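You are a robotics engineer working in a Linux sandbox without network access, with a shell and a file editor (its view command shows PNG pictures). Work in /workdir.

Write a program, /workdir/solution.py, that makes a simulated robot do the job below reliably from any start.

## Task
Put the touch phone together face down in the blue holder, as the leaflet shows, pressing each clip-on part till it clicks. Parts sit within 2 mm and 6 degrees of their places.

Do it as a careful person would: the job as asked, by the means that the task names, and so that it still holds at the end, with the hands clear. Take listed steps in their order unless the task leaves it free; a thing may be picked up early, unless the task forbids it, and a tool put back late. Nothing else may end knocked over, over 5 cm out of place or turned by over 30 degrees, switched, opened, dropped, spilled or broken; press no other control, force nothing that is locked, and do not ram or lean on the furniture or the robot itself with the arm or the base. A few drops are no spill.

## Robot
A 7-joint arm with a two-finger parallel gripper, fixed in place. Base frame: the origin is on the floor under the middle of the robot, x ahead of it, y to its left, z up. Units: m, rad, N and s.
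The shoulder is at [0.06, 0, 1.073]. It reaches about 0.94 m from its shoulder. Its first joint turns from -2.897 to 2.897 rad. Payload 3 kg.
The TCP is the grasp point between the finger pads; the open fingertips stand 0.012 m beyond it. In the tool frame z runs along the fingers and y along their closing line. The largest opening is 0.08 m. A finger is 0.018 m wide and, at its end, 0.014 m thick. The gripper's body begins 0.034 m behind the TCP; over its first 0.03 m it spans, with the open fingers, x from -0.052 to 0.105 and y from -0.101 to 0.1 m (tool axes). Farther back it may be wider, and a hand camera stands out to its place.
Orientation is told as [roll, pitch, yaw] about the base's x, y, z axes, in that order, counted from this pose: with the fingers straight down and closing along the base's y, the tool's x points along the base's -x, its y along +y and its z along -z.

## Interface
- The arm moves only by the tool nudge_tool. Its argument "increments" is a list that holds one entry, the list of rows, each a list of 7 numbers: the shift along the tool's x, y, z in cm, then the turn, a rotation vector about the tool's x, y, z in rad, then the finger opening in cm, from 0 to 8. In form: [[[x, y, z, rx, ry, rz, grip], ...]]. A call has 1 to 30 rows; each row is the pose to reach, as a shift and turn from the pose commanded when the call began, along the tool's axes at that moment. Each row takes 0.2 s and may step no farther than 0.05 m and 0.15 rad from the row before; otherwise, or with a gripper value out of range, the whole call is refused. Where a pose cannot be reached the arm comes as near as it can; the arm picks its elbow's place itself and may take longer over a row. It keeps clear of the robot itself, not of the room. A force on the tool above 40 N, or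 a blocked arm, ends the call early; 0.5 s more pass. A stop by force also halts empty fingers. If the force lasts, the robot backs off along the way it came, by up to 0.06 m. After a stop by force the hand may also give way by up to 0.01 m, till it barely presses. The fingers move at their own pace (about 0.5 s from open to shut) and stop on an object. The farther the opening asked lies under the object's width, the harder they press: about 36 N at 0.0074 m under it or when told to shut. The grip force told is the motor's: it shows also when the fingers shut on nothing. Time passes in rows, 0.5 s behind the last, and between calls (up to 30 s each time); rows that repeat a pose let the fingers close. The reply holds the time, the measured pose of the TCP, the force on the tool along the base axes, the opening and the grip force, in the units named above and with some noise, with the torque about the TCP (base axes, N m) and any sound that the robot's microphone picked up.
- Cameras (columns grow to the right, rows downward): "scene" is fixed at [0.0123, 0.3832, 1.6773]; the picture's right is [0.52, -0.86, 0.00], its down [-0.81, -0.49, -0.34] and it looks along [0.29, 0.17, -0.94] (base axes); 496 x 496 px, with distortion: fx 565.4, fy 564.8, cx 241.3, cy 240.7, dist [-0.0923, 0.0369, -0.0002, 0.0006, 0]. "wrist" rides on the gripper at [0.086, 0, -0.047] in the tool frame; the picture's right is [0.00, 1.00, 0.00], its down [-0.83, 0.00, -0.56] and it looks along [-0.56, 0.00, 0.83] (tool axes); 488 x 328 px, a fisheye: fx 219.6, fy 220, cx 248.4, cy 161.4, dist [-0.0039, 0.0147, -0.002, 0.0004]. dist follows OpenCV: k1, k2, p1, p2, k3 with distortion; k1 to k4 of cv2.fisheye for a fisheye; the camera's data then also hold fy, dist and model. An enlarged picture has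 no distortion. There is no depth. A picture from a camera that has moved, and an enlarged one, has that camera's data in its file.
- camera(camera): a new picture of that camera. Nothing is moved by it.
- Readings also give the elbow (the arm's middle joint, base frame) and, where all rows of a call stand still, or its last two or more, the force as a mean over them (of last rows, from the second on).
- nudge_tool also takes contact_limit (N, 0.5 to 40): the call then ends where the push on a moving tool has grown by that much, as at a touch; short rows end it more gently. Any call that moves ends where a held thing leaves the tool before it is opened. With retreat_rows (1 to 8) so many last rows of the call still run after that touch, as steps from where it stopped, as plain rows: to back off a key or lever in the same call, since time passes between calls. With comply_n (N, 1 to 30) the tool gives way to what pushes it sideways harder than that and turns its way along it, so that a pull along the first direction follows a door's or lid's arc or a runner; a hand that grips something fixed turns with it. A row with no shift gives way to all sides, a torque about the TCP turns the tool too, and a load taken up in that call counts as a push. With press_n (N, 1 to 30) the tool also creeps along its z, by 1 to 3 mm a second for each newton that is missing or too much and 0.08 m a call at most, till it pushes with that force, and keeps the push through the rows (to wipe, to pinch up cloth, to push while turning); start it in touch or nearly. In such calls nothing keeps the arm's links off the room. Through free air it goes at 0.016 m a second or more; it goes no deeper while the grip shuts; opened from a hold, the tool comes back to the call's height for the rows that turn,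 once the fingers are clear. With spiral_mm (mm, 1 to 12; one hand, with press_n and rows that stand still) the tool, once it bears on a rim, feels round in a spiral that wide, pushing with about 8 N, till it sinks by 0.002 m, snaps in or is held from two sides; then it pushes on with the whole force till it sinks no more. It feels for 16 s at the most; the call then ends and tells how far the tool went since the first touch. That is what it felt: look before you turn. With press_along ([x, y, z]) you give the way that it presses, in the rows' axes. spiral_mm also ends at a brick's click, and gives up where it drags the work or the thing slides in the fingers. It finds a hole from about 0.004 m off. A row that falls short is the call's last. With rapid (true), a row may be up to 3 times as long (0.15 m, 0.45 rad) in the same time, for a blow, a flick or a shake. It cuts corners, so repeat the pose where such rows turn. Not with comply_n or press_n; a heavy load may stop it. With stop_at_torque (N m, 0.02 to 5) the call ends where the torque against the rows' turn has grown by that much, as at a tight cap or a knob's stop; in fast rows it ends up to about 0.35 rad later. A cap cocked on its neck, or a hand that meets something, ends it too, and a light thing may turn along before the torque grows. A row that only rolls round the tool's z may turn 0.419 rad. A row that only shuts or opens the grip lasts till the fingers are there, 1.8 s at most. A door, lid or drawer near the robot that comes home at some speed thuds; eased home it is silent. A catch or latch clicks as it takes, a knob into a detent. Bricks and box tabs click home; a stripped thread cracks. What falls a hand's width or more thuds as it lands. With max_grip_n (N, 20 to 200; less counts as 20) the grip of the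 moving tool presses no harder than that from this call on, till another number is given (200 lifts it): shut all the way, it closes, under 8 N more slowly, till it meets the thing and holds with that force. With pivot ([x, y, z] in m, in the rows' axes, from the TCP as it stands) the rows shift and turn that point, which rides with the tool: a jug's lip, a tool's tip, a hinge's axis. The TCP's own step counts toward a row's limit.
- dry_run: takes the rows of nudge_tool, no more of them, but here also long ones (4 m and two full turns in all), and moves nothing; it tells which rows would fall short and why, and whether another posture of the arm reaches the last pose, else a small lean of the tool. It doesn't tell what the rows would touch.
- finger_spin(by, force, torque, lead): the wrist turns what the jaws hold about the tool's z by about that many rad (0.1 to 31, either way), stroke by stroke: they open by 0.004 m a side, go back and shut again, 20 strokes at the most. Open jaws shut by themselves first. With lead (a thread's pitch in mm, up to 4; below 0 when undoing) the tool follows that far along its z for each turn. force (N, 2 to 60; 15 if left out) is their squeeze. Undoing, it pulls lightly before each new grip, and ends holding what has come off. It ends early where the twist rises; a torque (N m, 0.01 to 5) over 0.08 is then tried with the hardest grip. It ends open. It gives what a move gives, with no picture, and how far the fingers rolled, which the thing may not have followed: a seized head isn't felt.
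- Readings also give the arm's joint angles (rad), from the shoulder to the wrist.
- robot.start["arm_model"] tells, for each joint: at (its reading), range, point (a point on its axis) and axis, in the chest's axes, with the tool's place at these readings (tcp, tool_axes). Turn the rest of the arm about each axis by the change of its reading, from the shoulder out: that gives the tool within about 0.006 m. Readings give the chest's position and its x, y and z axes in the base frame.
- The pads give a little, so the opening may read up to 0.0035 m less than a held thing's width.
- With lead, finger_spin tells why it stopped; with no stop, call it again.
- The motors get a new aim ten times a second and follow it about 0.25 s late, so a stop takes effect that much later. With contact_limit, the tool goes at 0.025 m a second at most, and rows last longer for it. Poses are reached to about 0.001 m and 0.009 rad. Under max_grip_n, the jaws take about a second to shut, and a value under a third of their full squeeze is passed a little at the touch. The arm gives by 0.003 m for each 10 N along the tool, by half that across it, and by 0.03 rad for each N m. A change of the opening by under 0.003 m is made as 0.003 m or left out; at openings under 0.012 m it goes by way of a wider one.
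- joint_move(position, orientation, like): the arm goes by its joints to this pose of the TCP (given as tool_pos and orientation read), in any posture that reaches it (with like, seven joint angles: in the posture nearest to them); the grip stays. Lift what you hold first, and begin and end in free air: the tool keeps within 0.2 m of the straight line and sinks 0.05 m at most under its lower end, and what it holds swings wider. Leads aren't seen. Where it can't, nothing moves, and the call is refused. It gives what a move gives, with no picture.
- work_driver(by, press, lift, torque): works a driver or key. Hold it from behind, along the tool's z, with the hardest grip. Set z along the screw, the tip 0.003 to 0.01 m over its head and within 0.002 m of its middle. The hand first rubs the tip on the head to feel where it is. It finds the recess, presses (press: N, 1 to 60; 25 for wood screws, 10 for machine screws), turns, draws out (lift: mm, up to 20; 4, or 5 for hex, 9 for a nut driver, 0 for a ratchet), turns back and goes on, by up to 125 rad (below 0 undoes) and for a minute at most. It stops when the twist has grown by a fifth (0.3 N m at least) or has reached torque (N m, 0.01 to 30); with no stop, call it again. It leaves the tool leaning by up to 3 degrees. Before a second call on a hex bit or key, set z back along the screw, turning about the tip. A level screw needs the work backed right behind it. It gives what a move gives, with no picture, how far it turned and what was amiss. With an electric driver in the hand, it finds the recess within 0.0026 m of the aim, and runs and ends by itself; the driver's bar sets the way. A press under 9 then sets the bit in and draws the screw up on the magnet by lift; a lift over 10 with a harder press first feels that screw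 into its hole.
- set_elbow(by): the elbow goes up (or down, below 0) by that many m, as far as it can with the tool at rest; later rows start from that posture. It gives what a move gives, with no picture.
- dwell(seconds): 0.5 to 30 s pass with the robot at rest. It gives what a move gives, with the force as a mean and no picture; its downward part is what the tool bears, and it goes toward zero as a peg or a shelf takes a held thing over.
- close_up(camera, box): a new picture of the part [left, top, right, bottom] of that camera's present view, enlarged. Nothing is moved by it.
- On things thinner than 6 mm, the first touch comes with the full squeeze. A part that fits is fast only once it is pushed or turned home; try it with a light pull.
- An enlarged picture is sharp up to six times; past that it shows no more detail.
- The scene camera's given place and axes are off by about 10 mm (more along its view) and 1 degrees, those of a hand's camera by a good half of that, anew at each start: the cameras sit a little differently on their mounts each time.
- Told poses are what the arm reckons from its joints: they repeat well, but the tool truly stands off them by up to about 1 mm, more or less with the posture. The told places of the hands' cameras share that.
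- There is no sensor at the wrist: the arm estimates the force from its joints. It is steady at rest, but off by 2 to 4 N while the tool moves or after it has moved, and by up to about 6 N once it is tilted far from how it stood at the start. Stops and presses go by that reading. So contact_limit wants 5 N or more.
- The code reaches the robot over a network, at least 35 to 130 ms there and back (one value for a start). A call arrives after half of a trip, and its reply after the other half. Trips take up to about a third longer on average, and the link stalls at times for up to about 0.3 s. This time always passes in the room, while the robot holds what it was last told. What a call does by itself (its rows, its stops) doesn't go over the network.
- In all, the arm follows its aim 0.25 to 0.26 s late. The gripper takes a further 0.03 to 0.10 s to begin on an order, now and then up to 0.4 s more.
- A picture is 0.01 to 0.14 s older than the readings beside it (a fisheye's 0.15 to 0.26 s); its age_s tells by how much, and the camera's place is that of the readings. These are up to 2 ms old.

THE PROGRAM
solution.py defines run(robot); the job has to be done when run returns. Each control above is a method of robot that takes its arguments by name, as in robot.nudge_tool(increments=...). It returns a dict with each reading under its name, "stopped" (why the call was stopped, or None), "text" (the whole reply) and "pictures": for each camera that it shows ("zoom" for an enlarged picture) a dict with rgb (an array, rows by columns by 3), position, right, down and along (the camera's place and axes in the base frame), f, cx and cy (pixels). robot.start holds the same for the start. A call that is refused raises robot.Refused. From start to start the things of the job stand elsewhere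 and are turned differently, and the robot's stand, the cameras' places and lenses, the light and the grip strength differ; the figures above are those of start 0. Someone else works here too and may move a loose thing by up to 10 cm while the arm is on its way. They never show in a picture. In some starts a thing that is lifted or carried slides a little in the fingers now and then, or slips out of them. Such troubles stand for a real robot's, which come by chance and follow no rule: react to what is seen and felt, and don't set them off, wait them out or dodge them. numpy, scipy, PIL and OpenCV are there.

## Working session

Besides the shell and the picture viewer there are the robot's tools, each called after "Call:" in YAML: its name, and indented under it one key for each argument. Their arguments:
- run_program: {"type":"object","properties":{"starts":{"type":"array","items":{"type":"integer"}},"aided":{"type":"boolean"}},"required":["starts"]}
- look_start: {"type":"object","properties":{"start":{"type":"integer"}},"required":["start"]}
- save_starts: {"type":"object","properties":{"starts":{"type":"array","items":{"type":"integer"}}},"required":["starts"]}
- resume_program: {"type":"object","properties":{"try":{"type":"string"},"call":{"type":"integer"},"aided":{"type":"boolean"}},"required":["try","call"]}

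Start 0 reads:
clock: 0.0
tool_pos: [0.4185, 0.2453, 1.0395]
orientation: [0.0, 0.0, 0.0]
ft_force: [0.0, 0.0, 0.0]
ft_torque: [0.0, 0.0, 0.0]
grip_width: 0.0801
grip_force: 0.0
joint angles: [0.572, -0.302, 0.026, 2.485, 0.01, 0.96, 0.592]
elbow: [0.046, -0.006, 1.3992]
chest position: [0.0001, -0.0, 1.0729]
chest axes: [[1.0, 0.0, 0.0], [0.0, 1.0, 0.0], [0.0, 0.0, 1.0]]
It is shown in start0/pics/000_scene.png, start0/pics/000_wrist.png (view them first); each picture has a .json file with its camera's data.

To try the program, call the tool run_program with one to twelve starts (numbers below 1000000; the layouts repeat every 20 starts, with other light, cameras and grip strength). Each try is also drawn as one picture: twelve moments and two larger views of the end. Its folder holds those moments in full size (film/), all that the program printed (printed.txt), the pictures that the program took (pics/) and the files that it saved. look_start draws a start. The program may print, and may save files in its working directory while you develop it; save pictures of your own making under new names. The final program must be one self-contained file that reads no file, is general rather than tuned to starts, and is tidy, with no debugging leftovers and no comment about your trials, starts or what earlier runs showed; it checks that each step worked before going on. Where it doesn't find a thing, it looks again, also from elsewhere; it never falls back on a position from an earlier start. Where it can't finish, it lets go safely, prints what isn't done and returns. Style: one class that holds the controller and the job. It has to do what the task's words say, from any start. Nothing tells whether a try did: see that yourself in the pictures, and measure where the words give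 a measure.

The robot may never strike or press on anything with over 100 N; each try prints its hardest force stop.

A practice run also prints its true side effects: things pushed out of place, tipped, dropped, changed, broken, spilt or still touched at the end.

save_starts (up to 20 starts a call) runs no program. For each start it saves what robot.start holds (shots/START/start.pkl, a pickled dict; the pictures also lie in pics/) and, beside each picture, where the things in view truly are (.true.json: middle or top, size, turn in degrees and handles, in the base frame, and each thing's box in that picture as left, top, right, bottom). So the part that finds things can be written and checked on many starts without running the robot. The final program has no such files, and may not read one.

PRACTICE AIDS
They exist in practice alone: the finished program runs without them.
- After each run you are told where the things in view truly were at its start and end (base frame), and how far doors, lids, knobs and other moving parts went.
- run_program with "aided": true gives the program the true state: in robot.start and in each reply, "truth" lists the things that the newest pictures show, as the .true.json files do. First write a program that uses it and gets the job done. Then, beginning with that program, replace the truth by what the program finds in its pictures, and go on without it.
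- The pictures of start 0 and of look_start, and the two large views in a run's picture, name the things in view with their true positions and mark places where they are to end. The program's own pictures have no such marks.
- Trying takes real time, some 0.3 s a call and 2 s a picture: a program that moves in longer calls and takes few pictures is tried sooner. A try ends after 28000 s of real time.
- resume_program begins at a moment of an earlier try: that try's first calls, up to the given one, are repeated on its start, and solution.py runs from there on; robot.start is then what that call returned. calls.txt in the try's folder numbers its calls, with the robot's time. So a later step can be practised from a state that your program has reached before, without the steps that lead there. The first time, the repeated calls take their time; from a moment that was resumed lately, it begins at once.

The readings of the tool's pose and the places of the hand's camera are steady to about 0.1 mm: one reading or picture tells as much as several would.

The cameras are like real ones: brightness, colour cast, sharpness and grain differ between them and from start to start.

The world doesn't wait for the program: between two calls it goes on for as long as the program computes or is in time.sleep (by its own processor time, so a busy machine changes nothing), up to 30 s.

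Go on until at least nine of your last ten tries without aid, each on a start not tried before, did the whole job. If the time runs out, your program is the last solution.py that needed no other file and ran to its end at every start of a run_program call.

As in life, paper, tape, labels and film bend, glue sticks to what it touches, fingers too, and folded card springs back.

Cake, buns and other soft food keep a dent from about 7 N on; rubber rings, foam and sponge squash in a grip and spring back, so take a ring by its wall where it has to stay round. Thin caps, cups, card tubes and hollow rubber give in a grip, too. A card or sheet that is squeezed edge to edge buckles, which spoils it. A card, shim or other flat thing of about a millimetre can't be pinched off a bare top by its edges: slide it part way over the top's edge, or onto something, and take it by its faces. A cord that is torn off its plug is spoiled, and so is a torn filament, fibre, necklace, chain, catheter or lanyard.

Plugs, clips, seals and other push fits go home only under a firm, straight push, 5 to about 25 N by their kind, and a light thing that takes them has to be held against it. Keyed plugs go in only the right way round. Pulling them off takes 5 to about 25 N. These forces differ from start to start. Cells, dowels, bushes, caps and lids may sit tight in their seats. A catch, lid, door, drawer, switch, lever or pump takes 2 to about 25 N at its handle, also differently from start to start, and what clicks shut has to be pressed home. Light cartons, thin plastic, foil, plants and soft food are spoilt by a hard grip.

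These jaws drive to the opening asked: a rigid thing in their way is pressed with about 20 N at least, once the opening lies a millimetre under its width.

```bash
cd /workdir; ls -laR . | head -50; cat start0/pics/*.json; nproc; free -g; python3 -c "import cv2, numpy, scipy, PIL; print(cv2.__version__, numpy.__version__, scipy.__version__)"
```

```text
.:
total 16
drwxr-xr-x  4 agent agent 4096 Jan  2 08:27 .
drwxr-xr-x 22 root  root  4096 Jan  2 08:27 ..
drwxr-xr-x  2 agent agent 4096 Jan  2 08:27 pics
drwxr-xr-x  3 agent agent 4096 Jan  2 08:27 start0

./pics:
total 8
drwxr-xr-x 2 agent agent 4096 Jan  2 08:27 .
drwxr-xr-x 4 agent agent 4096 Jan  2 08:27 ..

./start0:
total 12
drwxr-xr-x 3 agent agent 4096 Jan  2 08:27 .
drwxr-xr-x 4 agent agent 4096 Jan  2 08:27 ..
drwxr-xr-x 2 agent agent 4096 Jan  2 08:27 pics

./start0/pics:
total 648
drwxr-xr-x 2 agent agent   4096 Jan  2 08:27 .
drwxr-xr-x 3 agent agent   4096 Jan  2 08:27 ..
-rw-r--r-- 1 agent agent    277 Jan  1  1970 000_scene.json
-rw-r--r-- 1 agent agent 398125 Jan  1  1970 000_scene.png
-rw-r--r-- 1 agent agent    272 Jan  1  1970 000_wrist.json
-rw-r--r-- 1 agent agent 243849 Jan  1  1970 000_wrist.png
{"position": [0.0123, 0.3832, 1.6773], "right": [0.5181, -0.8553, 0.0], "down": [-0.8051, -0.4877, -0.3375], "along": [0.2887, 0.1749, -0.9413], "f": 565.4, "cx": 241.3, "cy": 240.7, "fy": 564.8, "dist": [-0.0923, 0.0369, -0.0002, 0.0006, 0], "model": "radial", "age_s": 0.056}{"position": [0.3331, 0.2448, 1.0864], "right": [0.0004, 1.0, -0.0007], "down": [0.8276, 0.0002, 0.5612], "along": [0.5612, -0.0008, -0.8276], "f": 219.6, "cx": 248.4, "cy": 161.4, "fy": 220.0, "dist": [-0.0039, 0.0147, -0.002, 0.0004], "model": "fisheye", "age_s": 0.217}2
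               total        used        free      shared  buff/cache   available
Mem:               3           0           3           0           0           3
Swap:              0           0           0
4.12.0 2.3.5 1.16.1
```

View /workdir/start0/pics/000_scene.png

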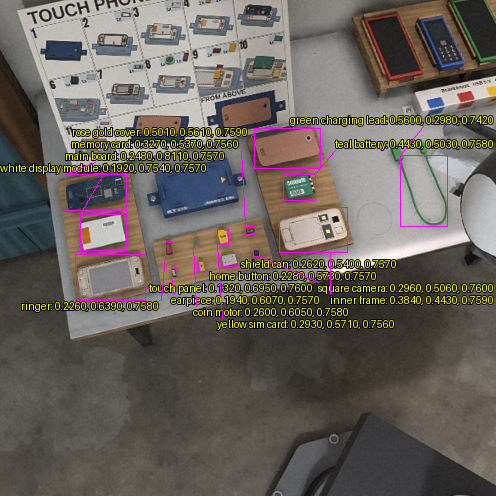

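View /workdir/start0/pics/000_wrist.png

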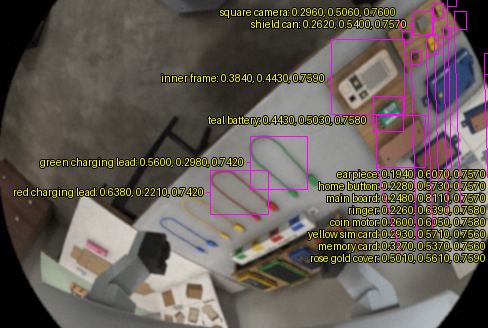

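Call:
save_starts:
  starts: [0,1,2,3,4,5,6,7,8,9,10,11,12,13,14,15,16,17,18,19]

```text
shots/0: start.pkl, pics/000_scene.true.json, pics/000_wrist.true.json
shots/1: start.pkl, pics/000_scene.true.json, pics/000_wrist.true.json
shots/2: start.pkl, pics/000_scene.true.json, pics/000_wrist.true.json
shots/3: start.pkl, pics/000_scene.true.json, pics/000_wrist.true.json
shots/4: start.pkl, pics/000_scene.true.json, pics/000_wrist.true.json
shots/5: start.pkl, pics/000_scene.true.json, pics/000_wrist.true.json
shots/6: start.pkl, pics/000_scene.true.json, pics/000_wrist.true.json
shots/7: start.pkl, pics/000_scene.true.json, pics/000_wrist.true.json
shots/8: start.pkl, pics/000_scene.true.json, pics/000_wrist.true.json
shots/9: start.pkl, pics/000_scene.true.json, pics/000_wrist.true.json
shots/10: start.pkl, pics/000_scene.true.json, pics/000_wrist.true.json
shots/11: start.pkl, pics/000_scene.true.json, pics/000_wrist.true.json
shots/12: start.pkl, pics/000_scene.true.json, pics/000_wrist.true.json
shots/13: start.pkl, pics/000_scene.true.json, pics/000_wrist.true.json
shots/14: start.pkl, pics/000_scene.true.json, pics/000_wrist.true.json
shots/15: start.pkl, pics/000_scene.true.json, pics/000_wrist.true.json
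shots/16: start.pkl, pics/000_scene.true.json, pics/000_wrist.true.json
shots/17: start.pkl, pics/000_scene.true.json, pics/000_wrist.true.json
shots/18: start.pkl, pics/000_scene.true.json, pics/000_wrist.true.json
shots/19: start.pkl, pics/000_scene.true.json, pics/000_wrist.true.json
```

```bash
cd /workdir; ls -R shots/0; python3 -c "
import json,pickle
t=json.load(open('shots/0/pics/000_scene.true.json'))
print(type(t))
for x in (t if isinstance(t,list) else t.items()): print(x)
s=pickle.load(open('shots/0/start.pkl','rb'))
for k,v in s.items():
    if k!='pictures': print(k,':',v)
print({k:{a:(b.shape if hasattr(b,'shape') else b) for a,b in v.items()} for k,v in s['pictures'].items()})
"
python3 -c "
from PIL import Image
import pickle
W=Image.new('RGB',(496*4,496*3))
for i in range(12):
    s=pickle.load(open(f'shots/{i}/start.pkl','rb'))
    W.paste(Image.fromarray(s['pictures']['scene']['rgb']),(496*(i%4),496*(i//4)))
W.save('/tmp/m0.png')
W=Image.new('RGB',(496*4,496*2))
for i in range(8):
    s=pickle.load(open(f'shots/{i+12}/start.pkl','rb'))
    W.paste(Image.fromarray(s['pictures']['scene']['rgb']),(496*(i%4),496*(i//4)))
W.save('/tmp/m1.png')
"
```

```text
shots/0:
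pics
start.pkl

shots/0/pics:
000_scene.json
000_scene.png
000_scene.true.json
000_wrist.json
000_wrist.png
000_wrist.true.json
<class 'dict'>
('time_s', 0.0)
('things', [{'name': 'touch panel', 'centre': [0.132, 0.695, 0.76], 'size': [0.112, 0.058, 0.008], 'yaw': -45.0, 'tilt': 0, 'foot_top_z': [0.756, 0.764], 'box': [75, 254, 145, 300]}, {'name': 'white display module', 'centre': [0.192, 0.754, 0.757], 'size': [0.073, 0.05, 0.003], 'yaw': -45.0, 'tilt': 0, 'foot_top_z': [0.756, 0.759], 'box': [80, 214, 126, 250]}, {'name': 'earpiece', 'centre': [0.194, 0.607, 0.757], 'size': [0.006, 0.015, 0.003], 'yaw': -45.0, 'tilt': 0, 'foot_top_z': [0.756, 0.759], 'box': [171, 268, 177, 277]}, {'name': 'home button', 'centre': [0.228, 0.573, 0.757], 'size': [0.008, 0.018, 0.003], 'yaw': -45.0, 'tilt': 0, 'foot_top_z': [0.756, 0.759], 'box': [198, 261, 205, 271]}, {'name': 'main board', 'centre': [0.248, 0.811, 0.757], 'size': [0.104, 0.05, 0.003], 'yaw': -45.0, 'tilt': 0, 'foot_top_z': [0.756, 0.759], 'box': [65, 174, 126, 210]}, {'name': 'ringer', 'centre': [0.226, 0.639, 0.758], 'size': [0.01, 0.022, 0.004], 'yaw': -45.0, 'tilt': 0, 'foot_top_z': [0.756, 0.76], 'box': [165, 242, 173, 255]}, {'name': 'coin motor', 'centre': [0.26, 0.605, 0.758], 'size': [0.01, 0.01, 0.003], 'yaw': -45.0, 'tilt': 0, 'foot_top_z': [0.756, 0.759], 'box': [193, 239, 199, 245]}, {'name': 'shield can', 'centre': [0.262, 0.54, 0.757], 'size': [0.024, 0.018, 0.002], 'yaw': -45.0, 'tilt': 0, 'foot_top_z': [0.756, 0.758], 'box': [221, 253, 237, 266]}, {'name': 'square camera', 'centre': [0.296, 0.506, 0.76], 'size': [0.009, 0.009, 0.007], 'yaw': -45.0, 'tilt': 0, 'foot_top_z': [0.756, 0.763], 'box': [253, 249, 259, 256]}, {'name': 'inner frame', 'centre': [0.384, 0.443, 0.759], 'size': [0.112, 0.058, 0.007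], 'yaw': -45.0, 'tilt': 0, 'foot_top_z': [0.756, 0.763], 'box': [279, 207, 347, 252]}, {'name': 'yellow sim card', 'centre': [0.293, 0.571, 0.756], 'size': [0.015, 0.025, 0.001], 'yaw': -45.0, 'tilt': 0, 'foot_top_z': [0.756, 0.757], 'box': [217, 229, 228, 244]}, {'name': 'memory card', 'centre': [0.327, 0.537, 0.756], 'size': [0.015, 0.011, 0.001], 'yaw': -45.0, 'tilt': 0, 'foot_top_z': [0.756, 0.757], 'box': [245, 226, 255, 234]}, {'name': 'teal battery', 'centre': [0.443, 0.503, 0.758], 'size': [0.049, 0.038, 0.005], 'yaw': -45.0, 'tilt': 0, 'foot_top_z': [0.756, 0.761], 'box': [283, 174, 315, 200]}, {'name': 'rose gold cover', 'centre': [0.501, 0.561, 0.759], 'size': [0.112, 0.058, 0.005], 'yaw': -45.0, 'tilt': 0, 'foot_top_z': [0.756, 0.761], 'box': [254, 128, 320, 168]}, {'name': 'green charging lead', 'centre': [0.56, 0.298, 0.742], 'corners': [[0.508, 0.275, 0.742], [0.532, 0.25, 0.742], [0.631, 0.332, 0.743], [0.591, 0.366, 0.744]], 'top_z': 0.744, 'box': [400, 155, 447, 226]}, {'name': 'red charging lead', 'centre': [0.638, 0.221, 0.742], 'corners': [[0.587, 0.201, 0.742], [0.609, 0.17, 0.742], [0.709, 0.255, 0.743], [0.669, 0.288, 0.744]], 'top_z': 0.744}])
stopped : None
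text : clock: 0.0
tool_pos: [0.4185, 0.2453, 1.0395]
orientation: [0.0, 0.0, 0.0]
ft_force: [0.0, 0.0, 0.0]
ft_torque: [0.0, 0.0, 0.0]
grip_width: 0.0801
grip_force: 0.0
joint angles: [0.572, -0.302, 0.026, 2.485, 0.01, 0.96, 0.592]
elbow: [0.046, -0.006, 1.3992]
chest position: [0.0001, -0.0, 1.0729]
chest axes: [[1.0, 0.0, 0.0], [0.0, 1.0, 0.0], [0.0, 0.0, 1.0]]
clock : 0.0
tool_pos : [0.4185, 0.2453, 1.0395]
orientation : [0.0, 0.0, 0.0]
ft_force : [0.0, 0.0, 0.0]
ft_torque : [0.0, 0.0, 0.0]
grip_width : 0.0801
grip_force : 0.0
joint angles : [0.572, -0.302, 0.026, 2.485, 0.01, 0.96, 0.592]
elbow : [0.046, -0.006, 1.3992]
chest position : [0.0001, -0.0, 1.0729]
chest axes : [[1.0, 0.0, 0.0], [0.0, 1.0, 0.0], [0.0, 0.0, 1.0]]
arm_model : {'at': [0.57212, -0.30264, 0.02705, 2.48465, 0.00995, 0.95958, 0.59219], 'range': [[-2.86234, 2.86234], [-1.72788, 1.72788], [-2.86234, 2.86234], [0.10472, 3.03687], [-2.86234, 2.86234], [-0.57596, 3.12414], [-3.64774, 2.07694]], 'point': [[0.06, 0.0, 0.0], [0.06, 0.0, 0.0], [-0.0192, -0.051, 0.3016], [0.0458, -0.0065, 0.3262], [0.3455, 0.1961, 0.1733], [0.3455, 0.1961, 0.1733], [0.4185, 0.2452, 0.0663]], 'axis': [[0.0, 0.0, 1.0], [-0.5413, 0.8408, 0.0], [-0.2505, -0.1613, 0.9546], [-0.5629, 0.8265, -0.0081], [0.6794, 0.4571, -0.5741], [-0.5581, 0.8298, 0.0002], [-0.0004, 0.0, -1.0]], 'slides': [False, False, False, False, False, False, False], 'tcp': [0.4185, 0.2452, -0.0337], 'tool_axes': [[-1.0, 0.0001, 0.0004], [0.0001, 1.0, 0.0], [-0.0004, 0.0, -1.0]]}
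{'scene': {'position': (3,), 'right': (3,), 'down': (3,), 'along': (3,), 'f': 565.4, 'cx': 241.3, 'cy': 240.7, 'fy': 564.8, 'dist': (5,), 'model': 'radial', 'age_s': 0.056, 'rgb': (496, 496, 3)}, 'wrist': {'position': (3,), 'right': (3,), 'down': (3,), 'along': (3,), 'f': 219.6, 'cx': 248.4, 'cy': 161.4, 'fy': 220.0, 'dist': (4,), 'model': 'fisheye', 'age_s': 0.217, 'rgb': (328, 488, 3)}}
```

View /tmp/m0.png

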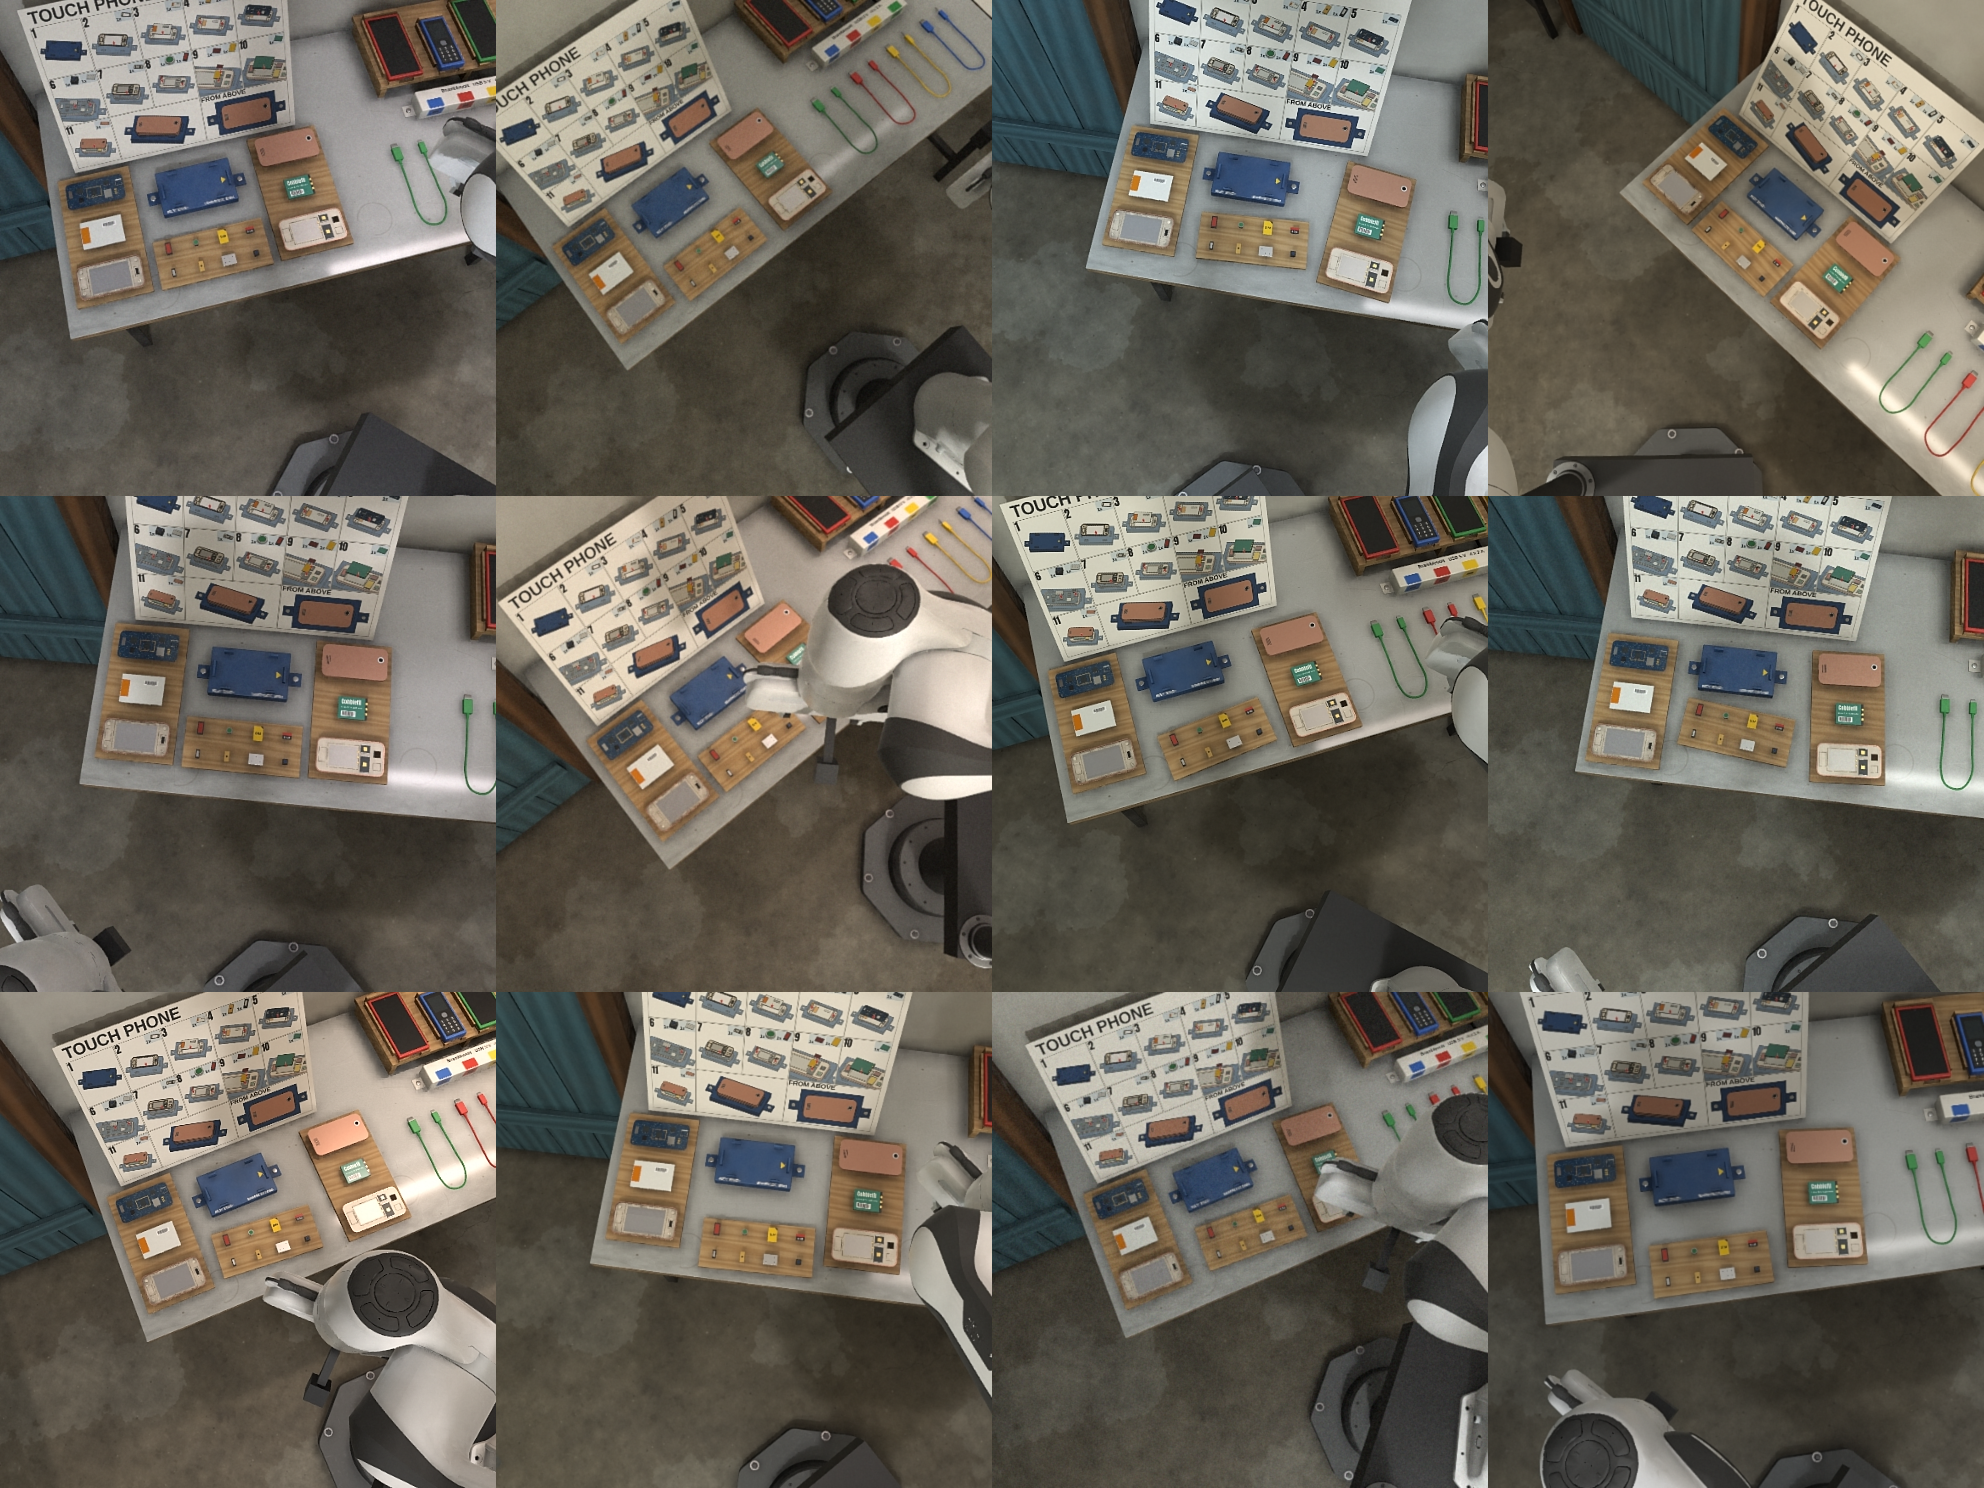

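View /tmp/m1.png

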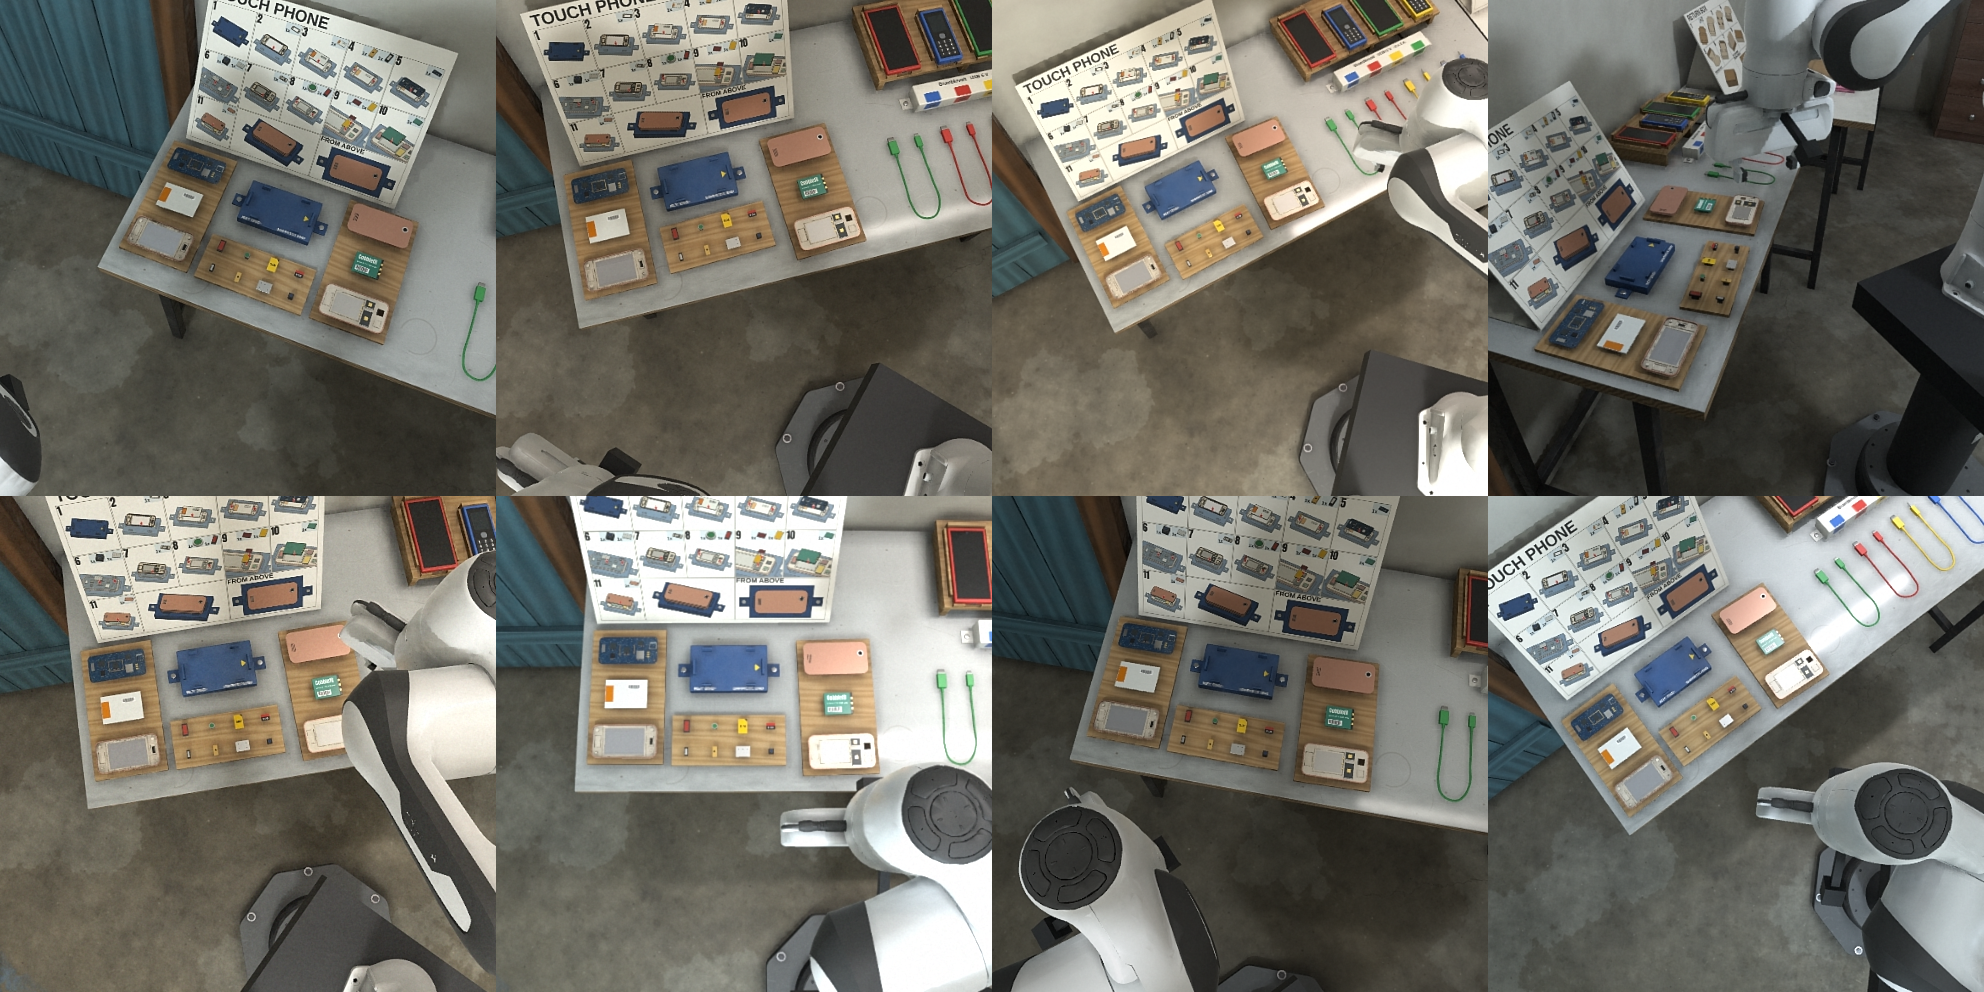

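```bash
cd /workdir; python3 -c "
import json,pickle,numpy as np
for i in range(20):
    t=json.load(open(f'shots/{i}/pics/000_scene.true.json'))['things']
    s=pickle.load(open(f'shots/{i}/start.pkl','rb'))
    d={x['name']:x for x in t}
    print(i,s['tool_pos'],s['orientation'],s['chest position'],np.round(s['pictures']['scene']['position'],2),s['pictures']['scene']['f'],s['pictures']['scene']['rgb'].shape,s['pictures']['wrist']['f'],s['pictures']['wrist']['rgb'].shape)
    print('   ',[(n,d[n]['centre'],d[n]['yaw']) for n in ['touch panel','main board','earpiece','inner frame'] if n in d], len(d))
"
cat > solution.py <<'E'
from PIL import Image
def run(robot):
    print(robot.start['truth'])
    boxes=[(10,0,130,120),(90,0,210,120),(180,0,300,120),(30,60,150,180),(110,60,230,180),(190,40,310,160),(140,140,260,260),(140,205,280,300)]
    for i,b in enumerate(boxes):
        r=robot.close_up(camera='scene',box=list(b))
        print(r['text'])
        p=r['pictures']['zoom']
        print({k:(v if k!='rgb' else v.shape) for k,v in p.items()})
E
```

```text
0 [0.4185, 0.2453, 1.0395] [0.0, 0.0, 0.0] [0.0001, -0.0, 1.0729] [0.01 0.38 1.68] 565.4 (496, 496, 3) 219.6 (328, 488, 3)
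    [('touch panel', [0.132, 0.695, 0.76], -45.0), ('main board', [0.248, 0.811, 0.757], -45.0), ('earpiece', [0.194, 0.607, 0.757], -45.0), ('inner frame', [0.384, 0.443, 0.759], -45.0)] 16
1 [0.37, -0.2139, 1.0167] [0.0, 0.0, 0.0] [0.0001, -0.0001, 1.0731] [0.38 0.25 1.72] 499.4 (496, 496, 3) 219.6 (328, 488, 3)
    [('touch panel', [0.585, 0.348, 0.76], -90.0), ('main board', [0.749, 0.348, 0.757], -90.0), ('earpiece', [0.554, 0.234, 0.757], -89.0), ('inner frame', [0.567, -0.038, 0.759], -89.0)] 16
2 [0.4325, 0.1298, 1.0591] [0.003, 0.0, -0.005] [0.0001, -0.0001, 1.0729] [0.2  0.29 1.7 ] 561.4 (496, 496, 3) 219.6 (328, 488, 3)
    [('touch panel', [0.238, 0.66, 0.76], -45.0), ('main board', [0.354, 0.776, 0.757], -45.0), ('earpiece', [0.322, 0.561, 0.757], -42.0), ('inner frame', [0.506, 0.374, 0.759], -52.0)] 16
3 [-0.2097, 0.5141, 1.0111] [0.0, 0.0, 0.0] [0.0001, -0.0002, 1.0729] [0.11 0.33 1.71] 515.4 (496, 496, 3) 219.6 (328, 488, 3)
    [('touch panel', [0.026, 0.73, 0.76], -45.0), ('main board', [0.142, 0.846, 0.757], -45.0), ('earpiece', [0.088, 0.643, 0.757], -45.0), ('inner frame', [0.278, 0.479, 0.759], -45.0)] 14
4 [-0.0318, 0.4014, 1.0308] [0.0, 0.0, 0.0] [0.0001, -0.0001, 1.073] [0.14 0.37 1.73] 601.6 (496, 496, 3) 219.6 (328, 488, 3)
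    [('touch panel', [0.168, 0.66, 0.76], -45.0), ('main board', [0.284, 0.776, 0.757], -45.0), ('earpiece', [0.23, 0.572, 0.757], -45.0), ('inner frame', [0.419, 0.408, 0.759], -45.0)] 14
5 [0.1216, 0.5197, 1.0414] [0.004, -0.002, 0.0] [0.0, 0.0002, 1.0732] [-0.11  0.61  1.68] 511.3 (496, 496, 3) 219.6 (328, 488, 3)
    [('touch panel', [0.026, 0.73, 0.76], -45.0), ('main board', [0.142, 0.846, 0.757], -45.0), ('earpiece', [0.088, 0.643, 0.757], -45.0), ('inner frame', [0.278, 0.465, 0.759], -43.0)] 16
6 [0.4125, 0.1802, 1.0735] [0.0, 0.0, 0.0] [-0.0001, -0.0001, 1.073] [0.06 0.34 1.68] 551.5 (496, 496, 3) 219.6 (328, 488, 3)
    [('touch panel', [0.168, 0.66, 0.76], -45.0), ('main board', [0.284, 0.776, 0.757], -45.0), ('earpiece', [0.233, 0.537, 0.757], -39.0), ('inner frame', [0.427, 0.363, 0.759], -44.0)] 16
7 [-0.1871, 0.3654, 1.078] [0.0, 0.0, 0.0] [-0.0001, 0.0001, 1.073] [0.01 0.42 1.76] 595.3 (496, 496, 3) 219.6 (328, 488, 3)
    [('touch panel', [0.005, 0.715, 0.76], -45.0), ('main board', [0.121, 0.83, 0.757], -45.0), ('earpiece', [0.111, 0.652, 0.757], -51.0), ('inner frame', [0.291, 0.447, 0.759], -42.0)] 14
8 [0.1451, 0.4263, 1.0069] [0.0, 0.0, 0.0] [-0.0001, -0.0002, 1.0732] [0.05 0.5  1.7 ] 516.2 (496, 496, 3) 219.6 (328, 488, 3)
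    [('touch panel', [0.132, 0.695, 0.76], -45.0), ('main board', [0.248, 0.811, 0.757], -45.0), ('earpiece', [0.207, 0.607, 0.757], -49.0), ('inner frame', [0.402, 0.401, 0.759], -46.0)] 16
9 [0.4107, 0.3804, 0.9853] [0.0, 0.0, 0.0] [0.0001, -0.0001, 1.0729] [0.07 0.41 1.7 ] 558.5 (496, 496, 3) 219.6 (328, 488, 3)
    [('touch panel', [0.097, 0.73, 0.76], -45.0), ('main board', [0.213, 0.846, 0.757], -45.0), ('earpiece', [0.157, 0.609, 0.757], -44.0), ('inner frame', [0.367, 0.46, 0.759], -45.0)] 16
10 [0.2142, 0.378, 1.0431] [0.0, 0.0, 0.0] [0.0002, 0.0001, 1.0729] [-0.04  0.49  1.7 ] 522.0 (496, 496, 3) 219.6 (328, 488, 3)
    [('touch panel', [0.062, 0.695, 0.76], -45.0), ('main board', [0.177, 0.811, 0.757], -45.0), ('earpiece', [0.146, 0.595, 0.757], -48.0), ('inner frame', [0.329, 0.413, 0.759], -49.0)] 16
11 [0.0399, 0.4813, 1.0061] [0.0, 0.0, 0.0] [-0.0, 0.0, 1.073] [0.13 0.44 1.72] 614.8 (496, 496, 3) 219.6 (328, 488, 3)
    [('touch panel', [0.168, 0.73, 0.76], -45.0), ('main board', [0.284, 0.846, 0.757], -45.0), ('earpiece', [0.221, 0.616, 0.757], -45.0), ('inner frame', [0.43, 0.45, 0.759], -50.0)] 16
12 [-0.1663, 0.4559, 1.0493] [0.001, 0.002, -0.002] [-0.0001, -0.0001, 1.0729] [0.04 0.27 1.7 ] 590.7 (496, 496, 3) 219.6 (328, 488, 3)
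    [('touch panel', [0.097, 0.73, 0.76], -45.0), ('main board', [0.213, 0.846, 0.757], -45.0), ('earpiece', [0.159, 0.643, 0.757], -45.0), ('inner frame', [0.349, 0.479, 0.759], -45.0)] 14
13 [-0.1665, 0.4661, 1.0789] [0.0, 0.0, 0.0] [0.0002, -0.0002, 1.0731] [-0.    0.41  1.71] 553.0 (496, 496, 3) 219.6 (328, 488, 3)
    [('touch panel', [0.062, 0.695, 0.76], -45.0), ('main board', [0.177, 0.811, 0.757], -45.0), ('earpiece', [0.141, 0.609, 0.757], -43.0), ('inner frame', [0.321, 0.412, 0.759], -43.0)] 14
14 [0.3953, 0.2811, 1.0877] [0.0, 0.0, 0.002] [0.0, 0.0001, 1.0731] [-0.07  0.44  2.01] 614.8 (496, 496, 3) 219.6 (328, 488, 3)
    [('touch panel', [0.168, 0.73, 0.76], -45.0), ('main board', [0.284, 0.846, 0.757], -45.0), ('earpiece', [0.228, 0.627, 0.757], -45.0), ('inner frame', [0.426, 0.457, 0.759], -49.0)] 16
15 [0.2332, 0.3909, 0.9902] [0.0, 0.0, 0.0] [0.0001, -0.0001, 1.073] [-0.31  0.77  1.35] 497.8 (496, 496, 3) 219.6 (328, 488, 3)
    [('touch panel', [0.168, 0.589, 0.76], -45.0), ('main board', [0.284, 0.705, 0.757], -45.0), ('earpiece', [0.227, 0.471, 0.757], -41.0), ('inner frame', [0.449, 0.299, 0.759], -41.0)] 16
16 [0.4121, 0.3257, 1.0431] [-0.002, 0.002, 0.0] [-0.0, -0.0002, 1.0728] [0.15 0.39 1.71] 542.6 (496, 496, 3) 219.6 (328, 488, 3)
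    [('touch panel', [0.132, 0.624, 0.76], -45.0), ('main board', [0.248, 0.74, 0.757], -45.0), ('earpiece', [0.194, 0.537, 0.757], -45.0), ('inner frame', [0.379, 0.348, 0.759], -44.0)] 16
17 [0.4226, 0.1589, 1.0426] [0.0, -0.002, 0.0] [0.0002, -0.0001, 1.073] [0.4  0.31 1.7 ] 574.5 (496, 496, 3) 219.6 (328, 488, 3)
    [('touch panel', [0.585, 0.498, 0.76], -90.0), ('main board', [0.749, 0.498, 0.757], -90.0), ('earpiece', [0.567, 0.392, 0.757], -90.0), ('inner frame', [0.566, 0.128, 0.759], -88.0)] 16
18 [0.0664, 0.4426, 1.0209] [0.0, 0.0, -0.002] [0.0001, 0.0001, 1.073] [0.14 0.35 1.68] 551.0 (496, 496, 3) 219.6 (328, 488, 3)
    [('touch panel', [0.168, 0.73, 0.76], -45.0), ('main board', [0.284, 0.846, 0.757], -45.0), ('earpiece', [0.23, 0.643, 0.757], -45.0), ('inner frame', [0.42, 0.459, 0.759], -43.0)] 15
19 [0.2086, 0.409, 1.051] [0.0, 0.0, -0.002] [0.0001, -0.0001, 1.0727] [0.2  0.53 1.71] 478.2 (496, 496, 3) 219.6 (328, 488, 3)
    [('touch panel', [0.225, 0.718, 0.76], -45.0), ('main board', [0.341, 0.834, 0.757], -45.0), ('earpiece', [0.301, 0.643, 0.757], -45.0), ('inner frame', [0.482, 0.452, 0.759], -48.0)] 14
```

Call:
run_program:
  starts: [0]
  aided: true

```text
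start 0: the program ran to its end; ended at 1 s after 8 calls; force stops 0; side effects: none; picture: runs/002_start0/film.png
truly, at the start (base frame, m): touch panel middle [0.132, 0.695, 0.76], turned -45.0 degrees; white display module middle [0.192, 0.754, 0.757], turned -45.0 degrees; earpiece middle [0.194, 0.607, 0.757], turned -45.0 degrees; home button middle [0.228, 0.573, 0.757], turned -45.0 degrees; main board middle [0.248, 0.811, 0.757], turned -45.0 degrees; ringer middle [0.226, 0.639, 0.758], turned -45.0 degrees; coin motor middle [0.26, 0.605, 0.758], turned -45.0 degrees; shield can middle [0.262, 0.54, 0.757], turned -45.0 degrees; square camera middle [0.296, 0.506, 0.76], turned -45.0 degrees; inner frame middle [0.384, 0.443, 0.759], turned -45.0 degrees; yellow sim card middle [0.293, 0.571, 0.756], turned -45.0 degrees; memory card middle [0.327, 0.537, 0.756], turned -45.0 degrees; teal battery middle [0.443, 0.503, 0.758], turned -45.0 degrees; rose gold cover middle [0.501, 0.561, 0.759], turned -45.0 degrees; green charging lead middle [0.56, 0.298, 0.742]; red charging lead middle [0.638, 0.221, 0.742]
truly, at the end (base frame, m): touch panel middle [0.132, 0.695, 0.76], turned -45.0 degrees; white display module middle [0.192, 0.754, 0.757], turned -45.0 degrees; earpiece middle [0.194, 0.607, 0.757], turned -45.0 degrees; home button middle [0.228, 0.573, 0.757], turned -45.0 degrees; main board middle [0.248, 0.811, 0.757], turned -45.0 degrees; ringer middle [0.226, 0.639, 0.758], turned -45.0 degrees; coin motor middle [0.26, 0.605, 0.758], turned -45.0 degrees; shield can middle [0.262, 0.54, 0.757], turned -45.0 degrees; square camera middle [0.296, 0.506, 0.76], turned -45.0 degrees; inner frame middle [0.384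, 0.443, 0.759], turned -45.0 degrees; yellow sim card middle [0.293, 0.571, 0.756], turned -45.0 degrees; memory card middle [0.327, 0.537, 0.756], turned -45.0 degrees; teal battery middle [0.443, 0.503, 0.758], turned -45.0 degrees; rose gold cover middle [0.501, 0.561, 0.759], turned -45.0 degrees; green charging lead middle [0.56, 0.298, 0.742]; red charging lead middle [0.638, 0.221, 0.742]
17, 0.742], [0.709, 0.255, 0.743], [0.669, 0.288, 0.744]], 'top_z': 0.744}]
3.92 times; it has an f, cx and cy of its own
{'position': array([0.0123, 0.3832, 1.6773]), 'right': array([ 0.5181, -0.8553,  0.    ]), 'down': array([-0.8051, -0.4877, -0.3375]), 'along': array([ 0.2887,  0.1749, -0.9413]), 'f': 2218.3, 'cx': 935.9, 'cy': 973.8, 'age_s': 0.046, 'rgb': (496, 496, 3)}
3.97 times; it has an f, cx and cy of its own
{'position': array([0.0123, 0.3832, 1.6773]), 'right': array([ 0.5181, -0.8553,  0.    ]), 'down': array([-0.8051, -0.4877, -0.3375]), 'along': array([ 0.2887,  0.1749, -0.9413]), 'f': 2244.1, 'cx': 617.7, 'cy': 977.7, 'age_s': 0.039, 'rgb': (496, 496, 3)}
4.01 times; it has an f, cx and cy of its own
{'position': array([0.0123, 0.3832, 1.6773]), 'right': array([ 0.5181, -0.8553,  0.    ]), 'down': array([-0.8051, -0.4877, -0.3375]), 'along': array([ 0.2887,  0.1749, -0.9413]), 'f': 2265.8, 'cx': 253.4, 'cy': 982.0, 'age_s': 0.089, 'rgb': (496, 496, 3)}
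3.99 times; it has an f, cx and cy of its own
{'position': array([0.0123, 0.3832, 1.6773]), 'right': array([ 0.5181, -0.8553,  0.    ]), 'down': array([-0.8051, -0.4877, -0.3375]), 'along': array([ 0.2887,  0.1749, -0.9413]), 'f': 2256.4, 'cx': 861.8, 'cy': 738.3, 'age_s': 0.073, 'rgb': (496, 496, 3)}
4.05 times; it has an f, cx and cy of its own
{'position': array([0.0123, 0.3832, 1.6773]), 'right': array([ 0.5181, -0.8553,  0.    ]), 'down': array([-0.8051, -0.4877, -0.3375]), 'along': array([ 0.2887,  0.1749, -0.9413]), 'f': 2287.9, 'cx': 540.5, 'cy': 742.1, 'age_s': 0.056, 'rgb': (496, 496, 3)}
4.05 times; it has an f, cx and cy of its own
{'position': array([0.0123, 0.3832, 1.6773]), 'right': array([ 0.5181, -0.8553,  0.    ]), 'down': array([-0.8051, -0.4877, -0.3375]), 'along': array([ 0.2887,  0.1749, -0.9413]), 'f': 2289.5, 'cx': 212.4, 'cy': 823.5, 'age_s': 0.039, 'rgb': (496, 496, 3)}
4.11 times; it has an f, cx and cy of its own
{'position': array([0.0123, 0.3832, 1.6773]), 'right': array([ 0.5181, -0.8553,  0.    ]), 'down': array([-0.8051, -0.4877, -0.3375]), 'along': array([ 0.2887,  0.1749, -0.9413]), 'f': 2321.8, 'cx': 418.6, 'cy': 416.3, 'age_s': 0.089, 'rgb': (496, 496, 3)}
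3.53 times; it has an f, cx and cy of its own
{'position': array([0.0123, 0.3832, 1.6773]), 'right': array([ 0.5181, -0.8553,  0.    ]), 'down': array([-0.8051, -0.4877, -0.3375]), 'along': array([ 0.2887,  0.1749, -0.9413]), 'f': 1995.9, 'cx': 359.1, 'cy': 206.0, 'age_s': 0.073, 'rgb': (496, 496, 3)}
```

```bash
cd /workdir; ls -R runs/002_start0; head -c 3000 runs/002_start0/printed.txt; cat > mont.py <<'E'
import sys
from PIL import Image
out=sys.argv[1]; cols=int(sys.argv[2]); sc=float(sys.argv[3]); fs=sys.argv[4:]
ims=[Image.open(f).convert('RGB') for f in fs]
ims=[i.resize((int(i.width*sc),int(i.height*sc)),Image.LANCZOS) for i in ims]
w=max(i.width for i in ims);h=max(i.height for i in ims)
W=Image.new('RGB',(w*cols,h*((len(ims)+cols-1)//cols)))
for k,i in enumerate(ims): W.paste(i,(w*(k%cols),h*(k//cols)))
W.save(out)
E
python3 mont.py /tmp/m.png 3 1.3 runs/002_start0/pics/00[1-8]*.png
```

```text
runs/002_start0:
calls.txt
film
film.png
pics
printed.txt
solution.py

runs/002_start0/film:
00_0s.png
01_0s.png
02_0s.png
03_0s.png
04_0s.png
05_0s.png
06_1s.png
07_1s.png
08_1s.png
09_1s.png
10_1s.png
11_1s.png

runs/002_start0/pics:
000_scene.json
000_scene.png
000_wrist.json
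000_wrist.png
001_zoom.json
001_zoom.png
002_zoom.json
002_zoom.png
003_zoom.json
003_zoom.png
004_zoom.json
004_zoom.png
005_zoom.json
005_zoom.png
006_zoom.json
006_zoom.png
007_zoom.json
007_zoom.png
008_zoom.json
008_zoom.png
[{'name': 'touch panel', 'centre': [0.132, 0.695, 0.76], 'size': [0.112, 0.058, 0.008], 'yaw': -45.0, 'tilt': 0, 'foot_top_z': [0.756, 0.764]}, {'name': 'white display module', 'centre': [0.192, 0.754, 0.757], 'size': [0.073, 0.05, 0.003], 'yaw': -45.0, 'tilt': 0, 'foot_top_z': [0.756, 0.759]}, {'name': 'earpiece', 'centre': [0.194, 0.607, 0.757], 'size': [0.006, 0.015, 0.003], 'yaw': -45.0, 'tilt': 0, 'foot_top_z': [0.756, 0.759]}, {'name': 'home button', 'centre': [0.228, 0.573, 0.757], 'size': [0.008, 0.018, 0.003], 'yaw': -45.0, 'tilt': 0, 'foot_top_z': [0.756, 0.759]}, {'name': 'main board', 'centre': [0.248, 0.811, 0.757], 'size': [0.104, 0.05, 0.003], 'yaw': -45.0, 'tilt': 0, 'foot_top_z': [0.756, 0.759]}, {'name': 'ringer', 'centre': [0.226, 0.639, 0.758], 'size': [0.01, 0.022, 0.004], 'yaw': -45.0, 'tilt': 0, 'foot_top_z': [0.756, 0.76]}, {'name': 'coin motor', 'centre': [0.26, 0.605, 0.758], 'size': [0.01, 0.01, 0.003], 'yaw': -45.0, 'tilt': 0, 'foot_top_z': [0.756, 0.759]}, {'name': 'shield can', 'centre': [0.262, 0.54, 0.757], 'size': [0.024, 0.018, 0.002], 'yaw': -45.0, 'tilt': 0, 'foot_top_z': [0.756, 0.758]}, {'name': 'square camera', 'centre': [0.296, 0.506, 0.76], 'size': [0.009, 0.009, 0.007], 'yaw': -45.0, 'tilt': 0, 'foot_top_z': [0.756, 0.763]}, {'name': 'inner frame', 'centre': [0.384, 0.443, 0.759], 'size': [0.112, 0.058, 0.007], 'yaw': -45.0, 'tilt': 0, 'foot_top_z': [0.756, 0.763]}, {'name': 'yellow sim card', 'centre': [0.293, 0.571, 0.756], 'size': [0.015, 0.025, 0.001], 'yaw': -45.0, 'tilt': 0, 'foot_top_z': [0.756, 0.757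]}, {'name': 'memory card', 'centre': [0.327, 0.537, 0.756], 'size': [0.015, 0.011, 0.001], 'yaw': -45.0, 'tilt': 0, 'foot_top_z': [0.756, 0.757]}, {'name': 'teal battery', 'centre': [0.443, 0.503, 0.758], 'size': [0.049, 0.038, 0.005], 'yaw': -45.0, 'tilt': 0, 'foot_top_z': [0.756, 0.761]}, {'name': 'rose gold cover', 'centre': [0.501, 0.561, 0.759], 'size': [0.112, 0.058, 0.005], 'yaw': -45.0, 'tilt': 0, 'foot_top_z': [0.756, 0.761]}, {'name': 'green charging lead', 'centre': [0.56, 0.298, 0.742], 'corners': [[0.508, 0.275, 0.742], [0.532, 0.25, 0.742], [0.631, 0.332, 0.743], [0.591, 0.366, 0.744]], 'top_z': 0.744}, {'name': 'red charging lead', 'centre': [0.638, 0.221, 0.742], 'corners': [[0.587, 0.201, 0.742], [0.609, 0.17, 0.742], [0.709, 0.255, 0.743], [0.669, 0.288, 0.744]], 'top_z': 0.744}]
3.92 times; it has an f, cx and cy of its own
{'position': array([0.0123, 0.3832, 1.6773]), 'right': array([ 0.5181, -0.8553,  0.    ]), 'down': array([-0.8051, -0.4877, -0.3375]), 'along': array([ 0.2887,  0.1749, -0.9413]), 'f': 2218.3, 'cx': 935.9, 'cy': 973.8, 'age_s': 0.046, 'rgb': (496, 496, 3)}
3.97 times; it has an f, cx and cy of its own
{'position': array([0.0123, 0.3832, 1.6773]), 'right': array([ 0.5181, -0.8553,  0.    ]), 'down': array([-0.8051, -0.4877, -0.3375]), 'along': array([ 0.2887,  0.1749, -0.9413]), 'f': 2244.1, 'cx': 617.7, 'cy': 977.7, 'age_s': 0.039, 'rgb': (496, 496, 3)}
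4.01 time
```

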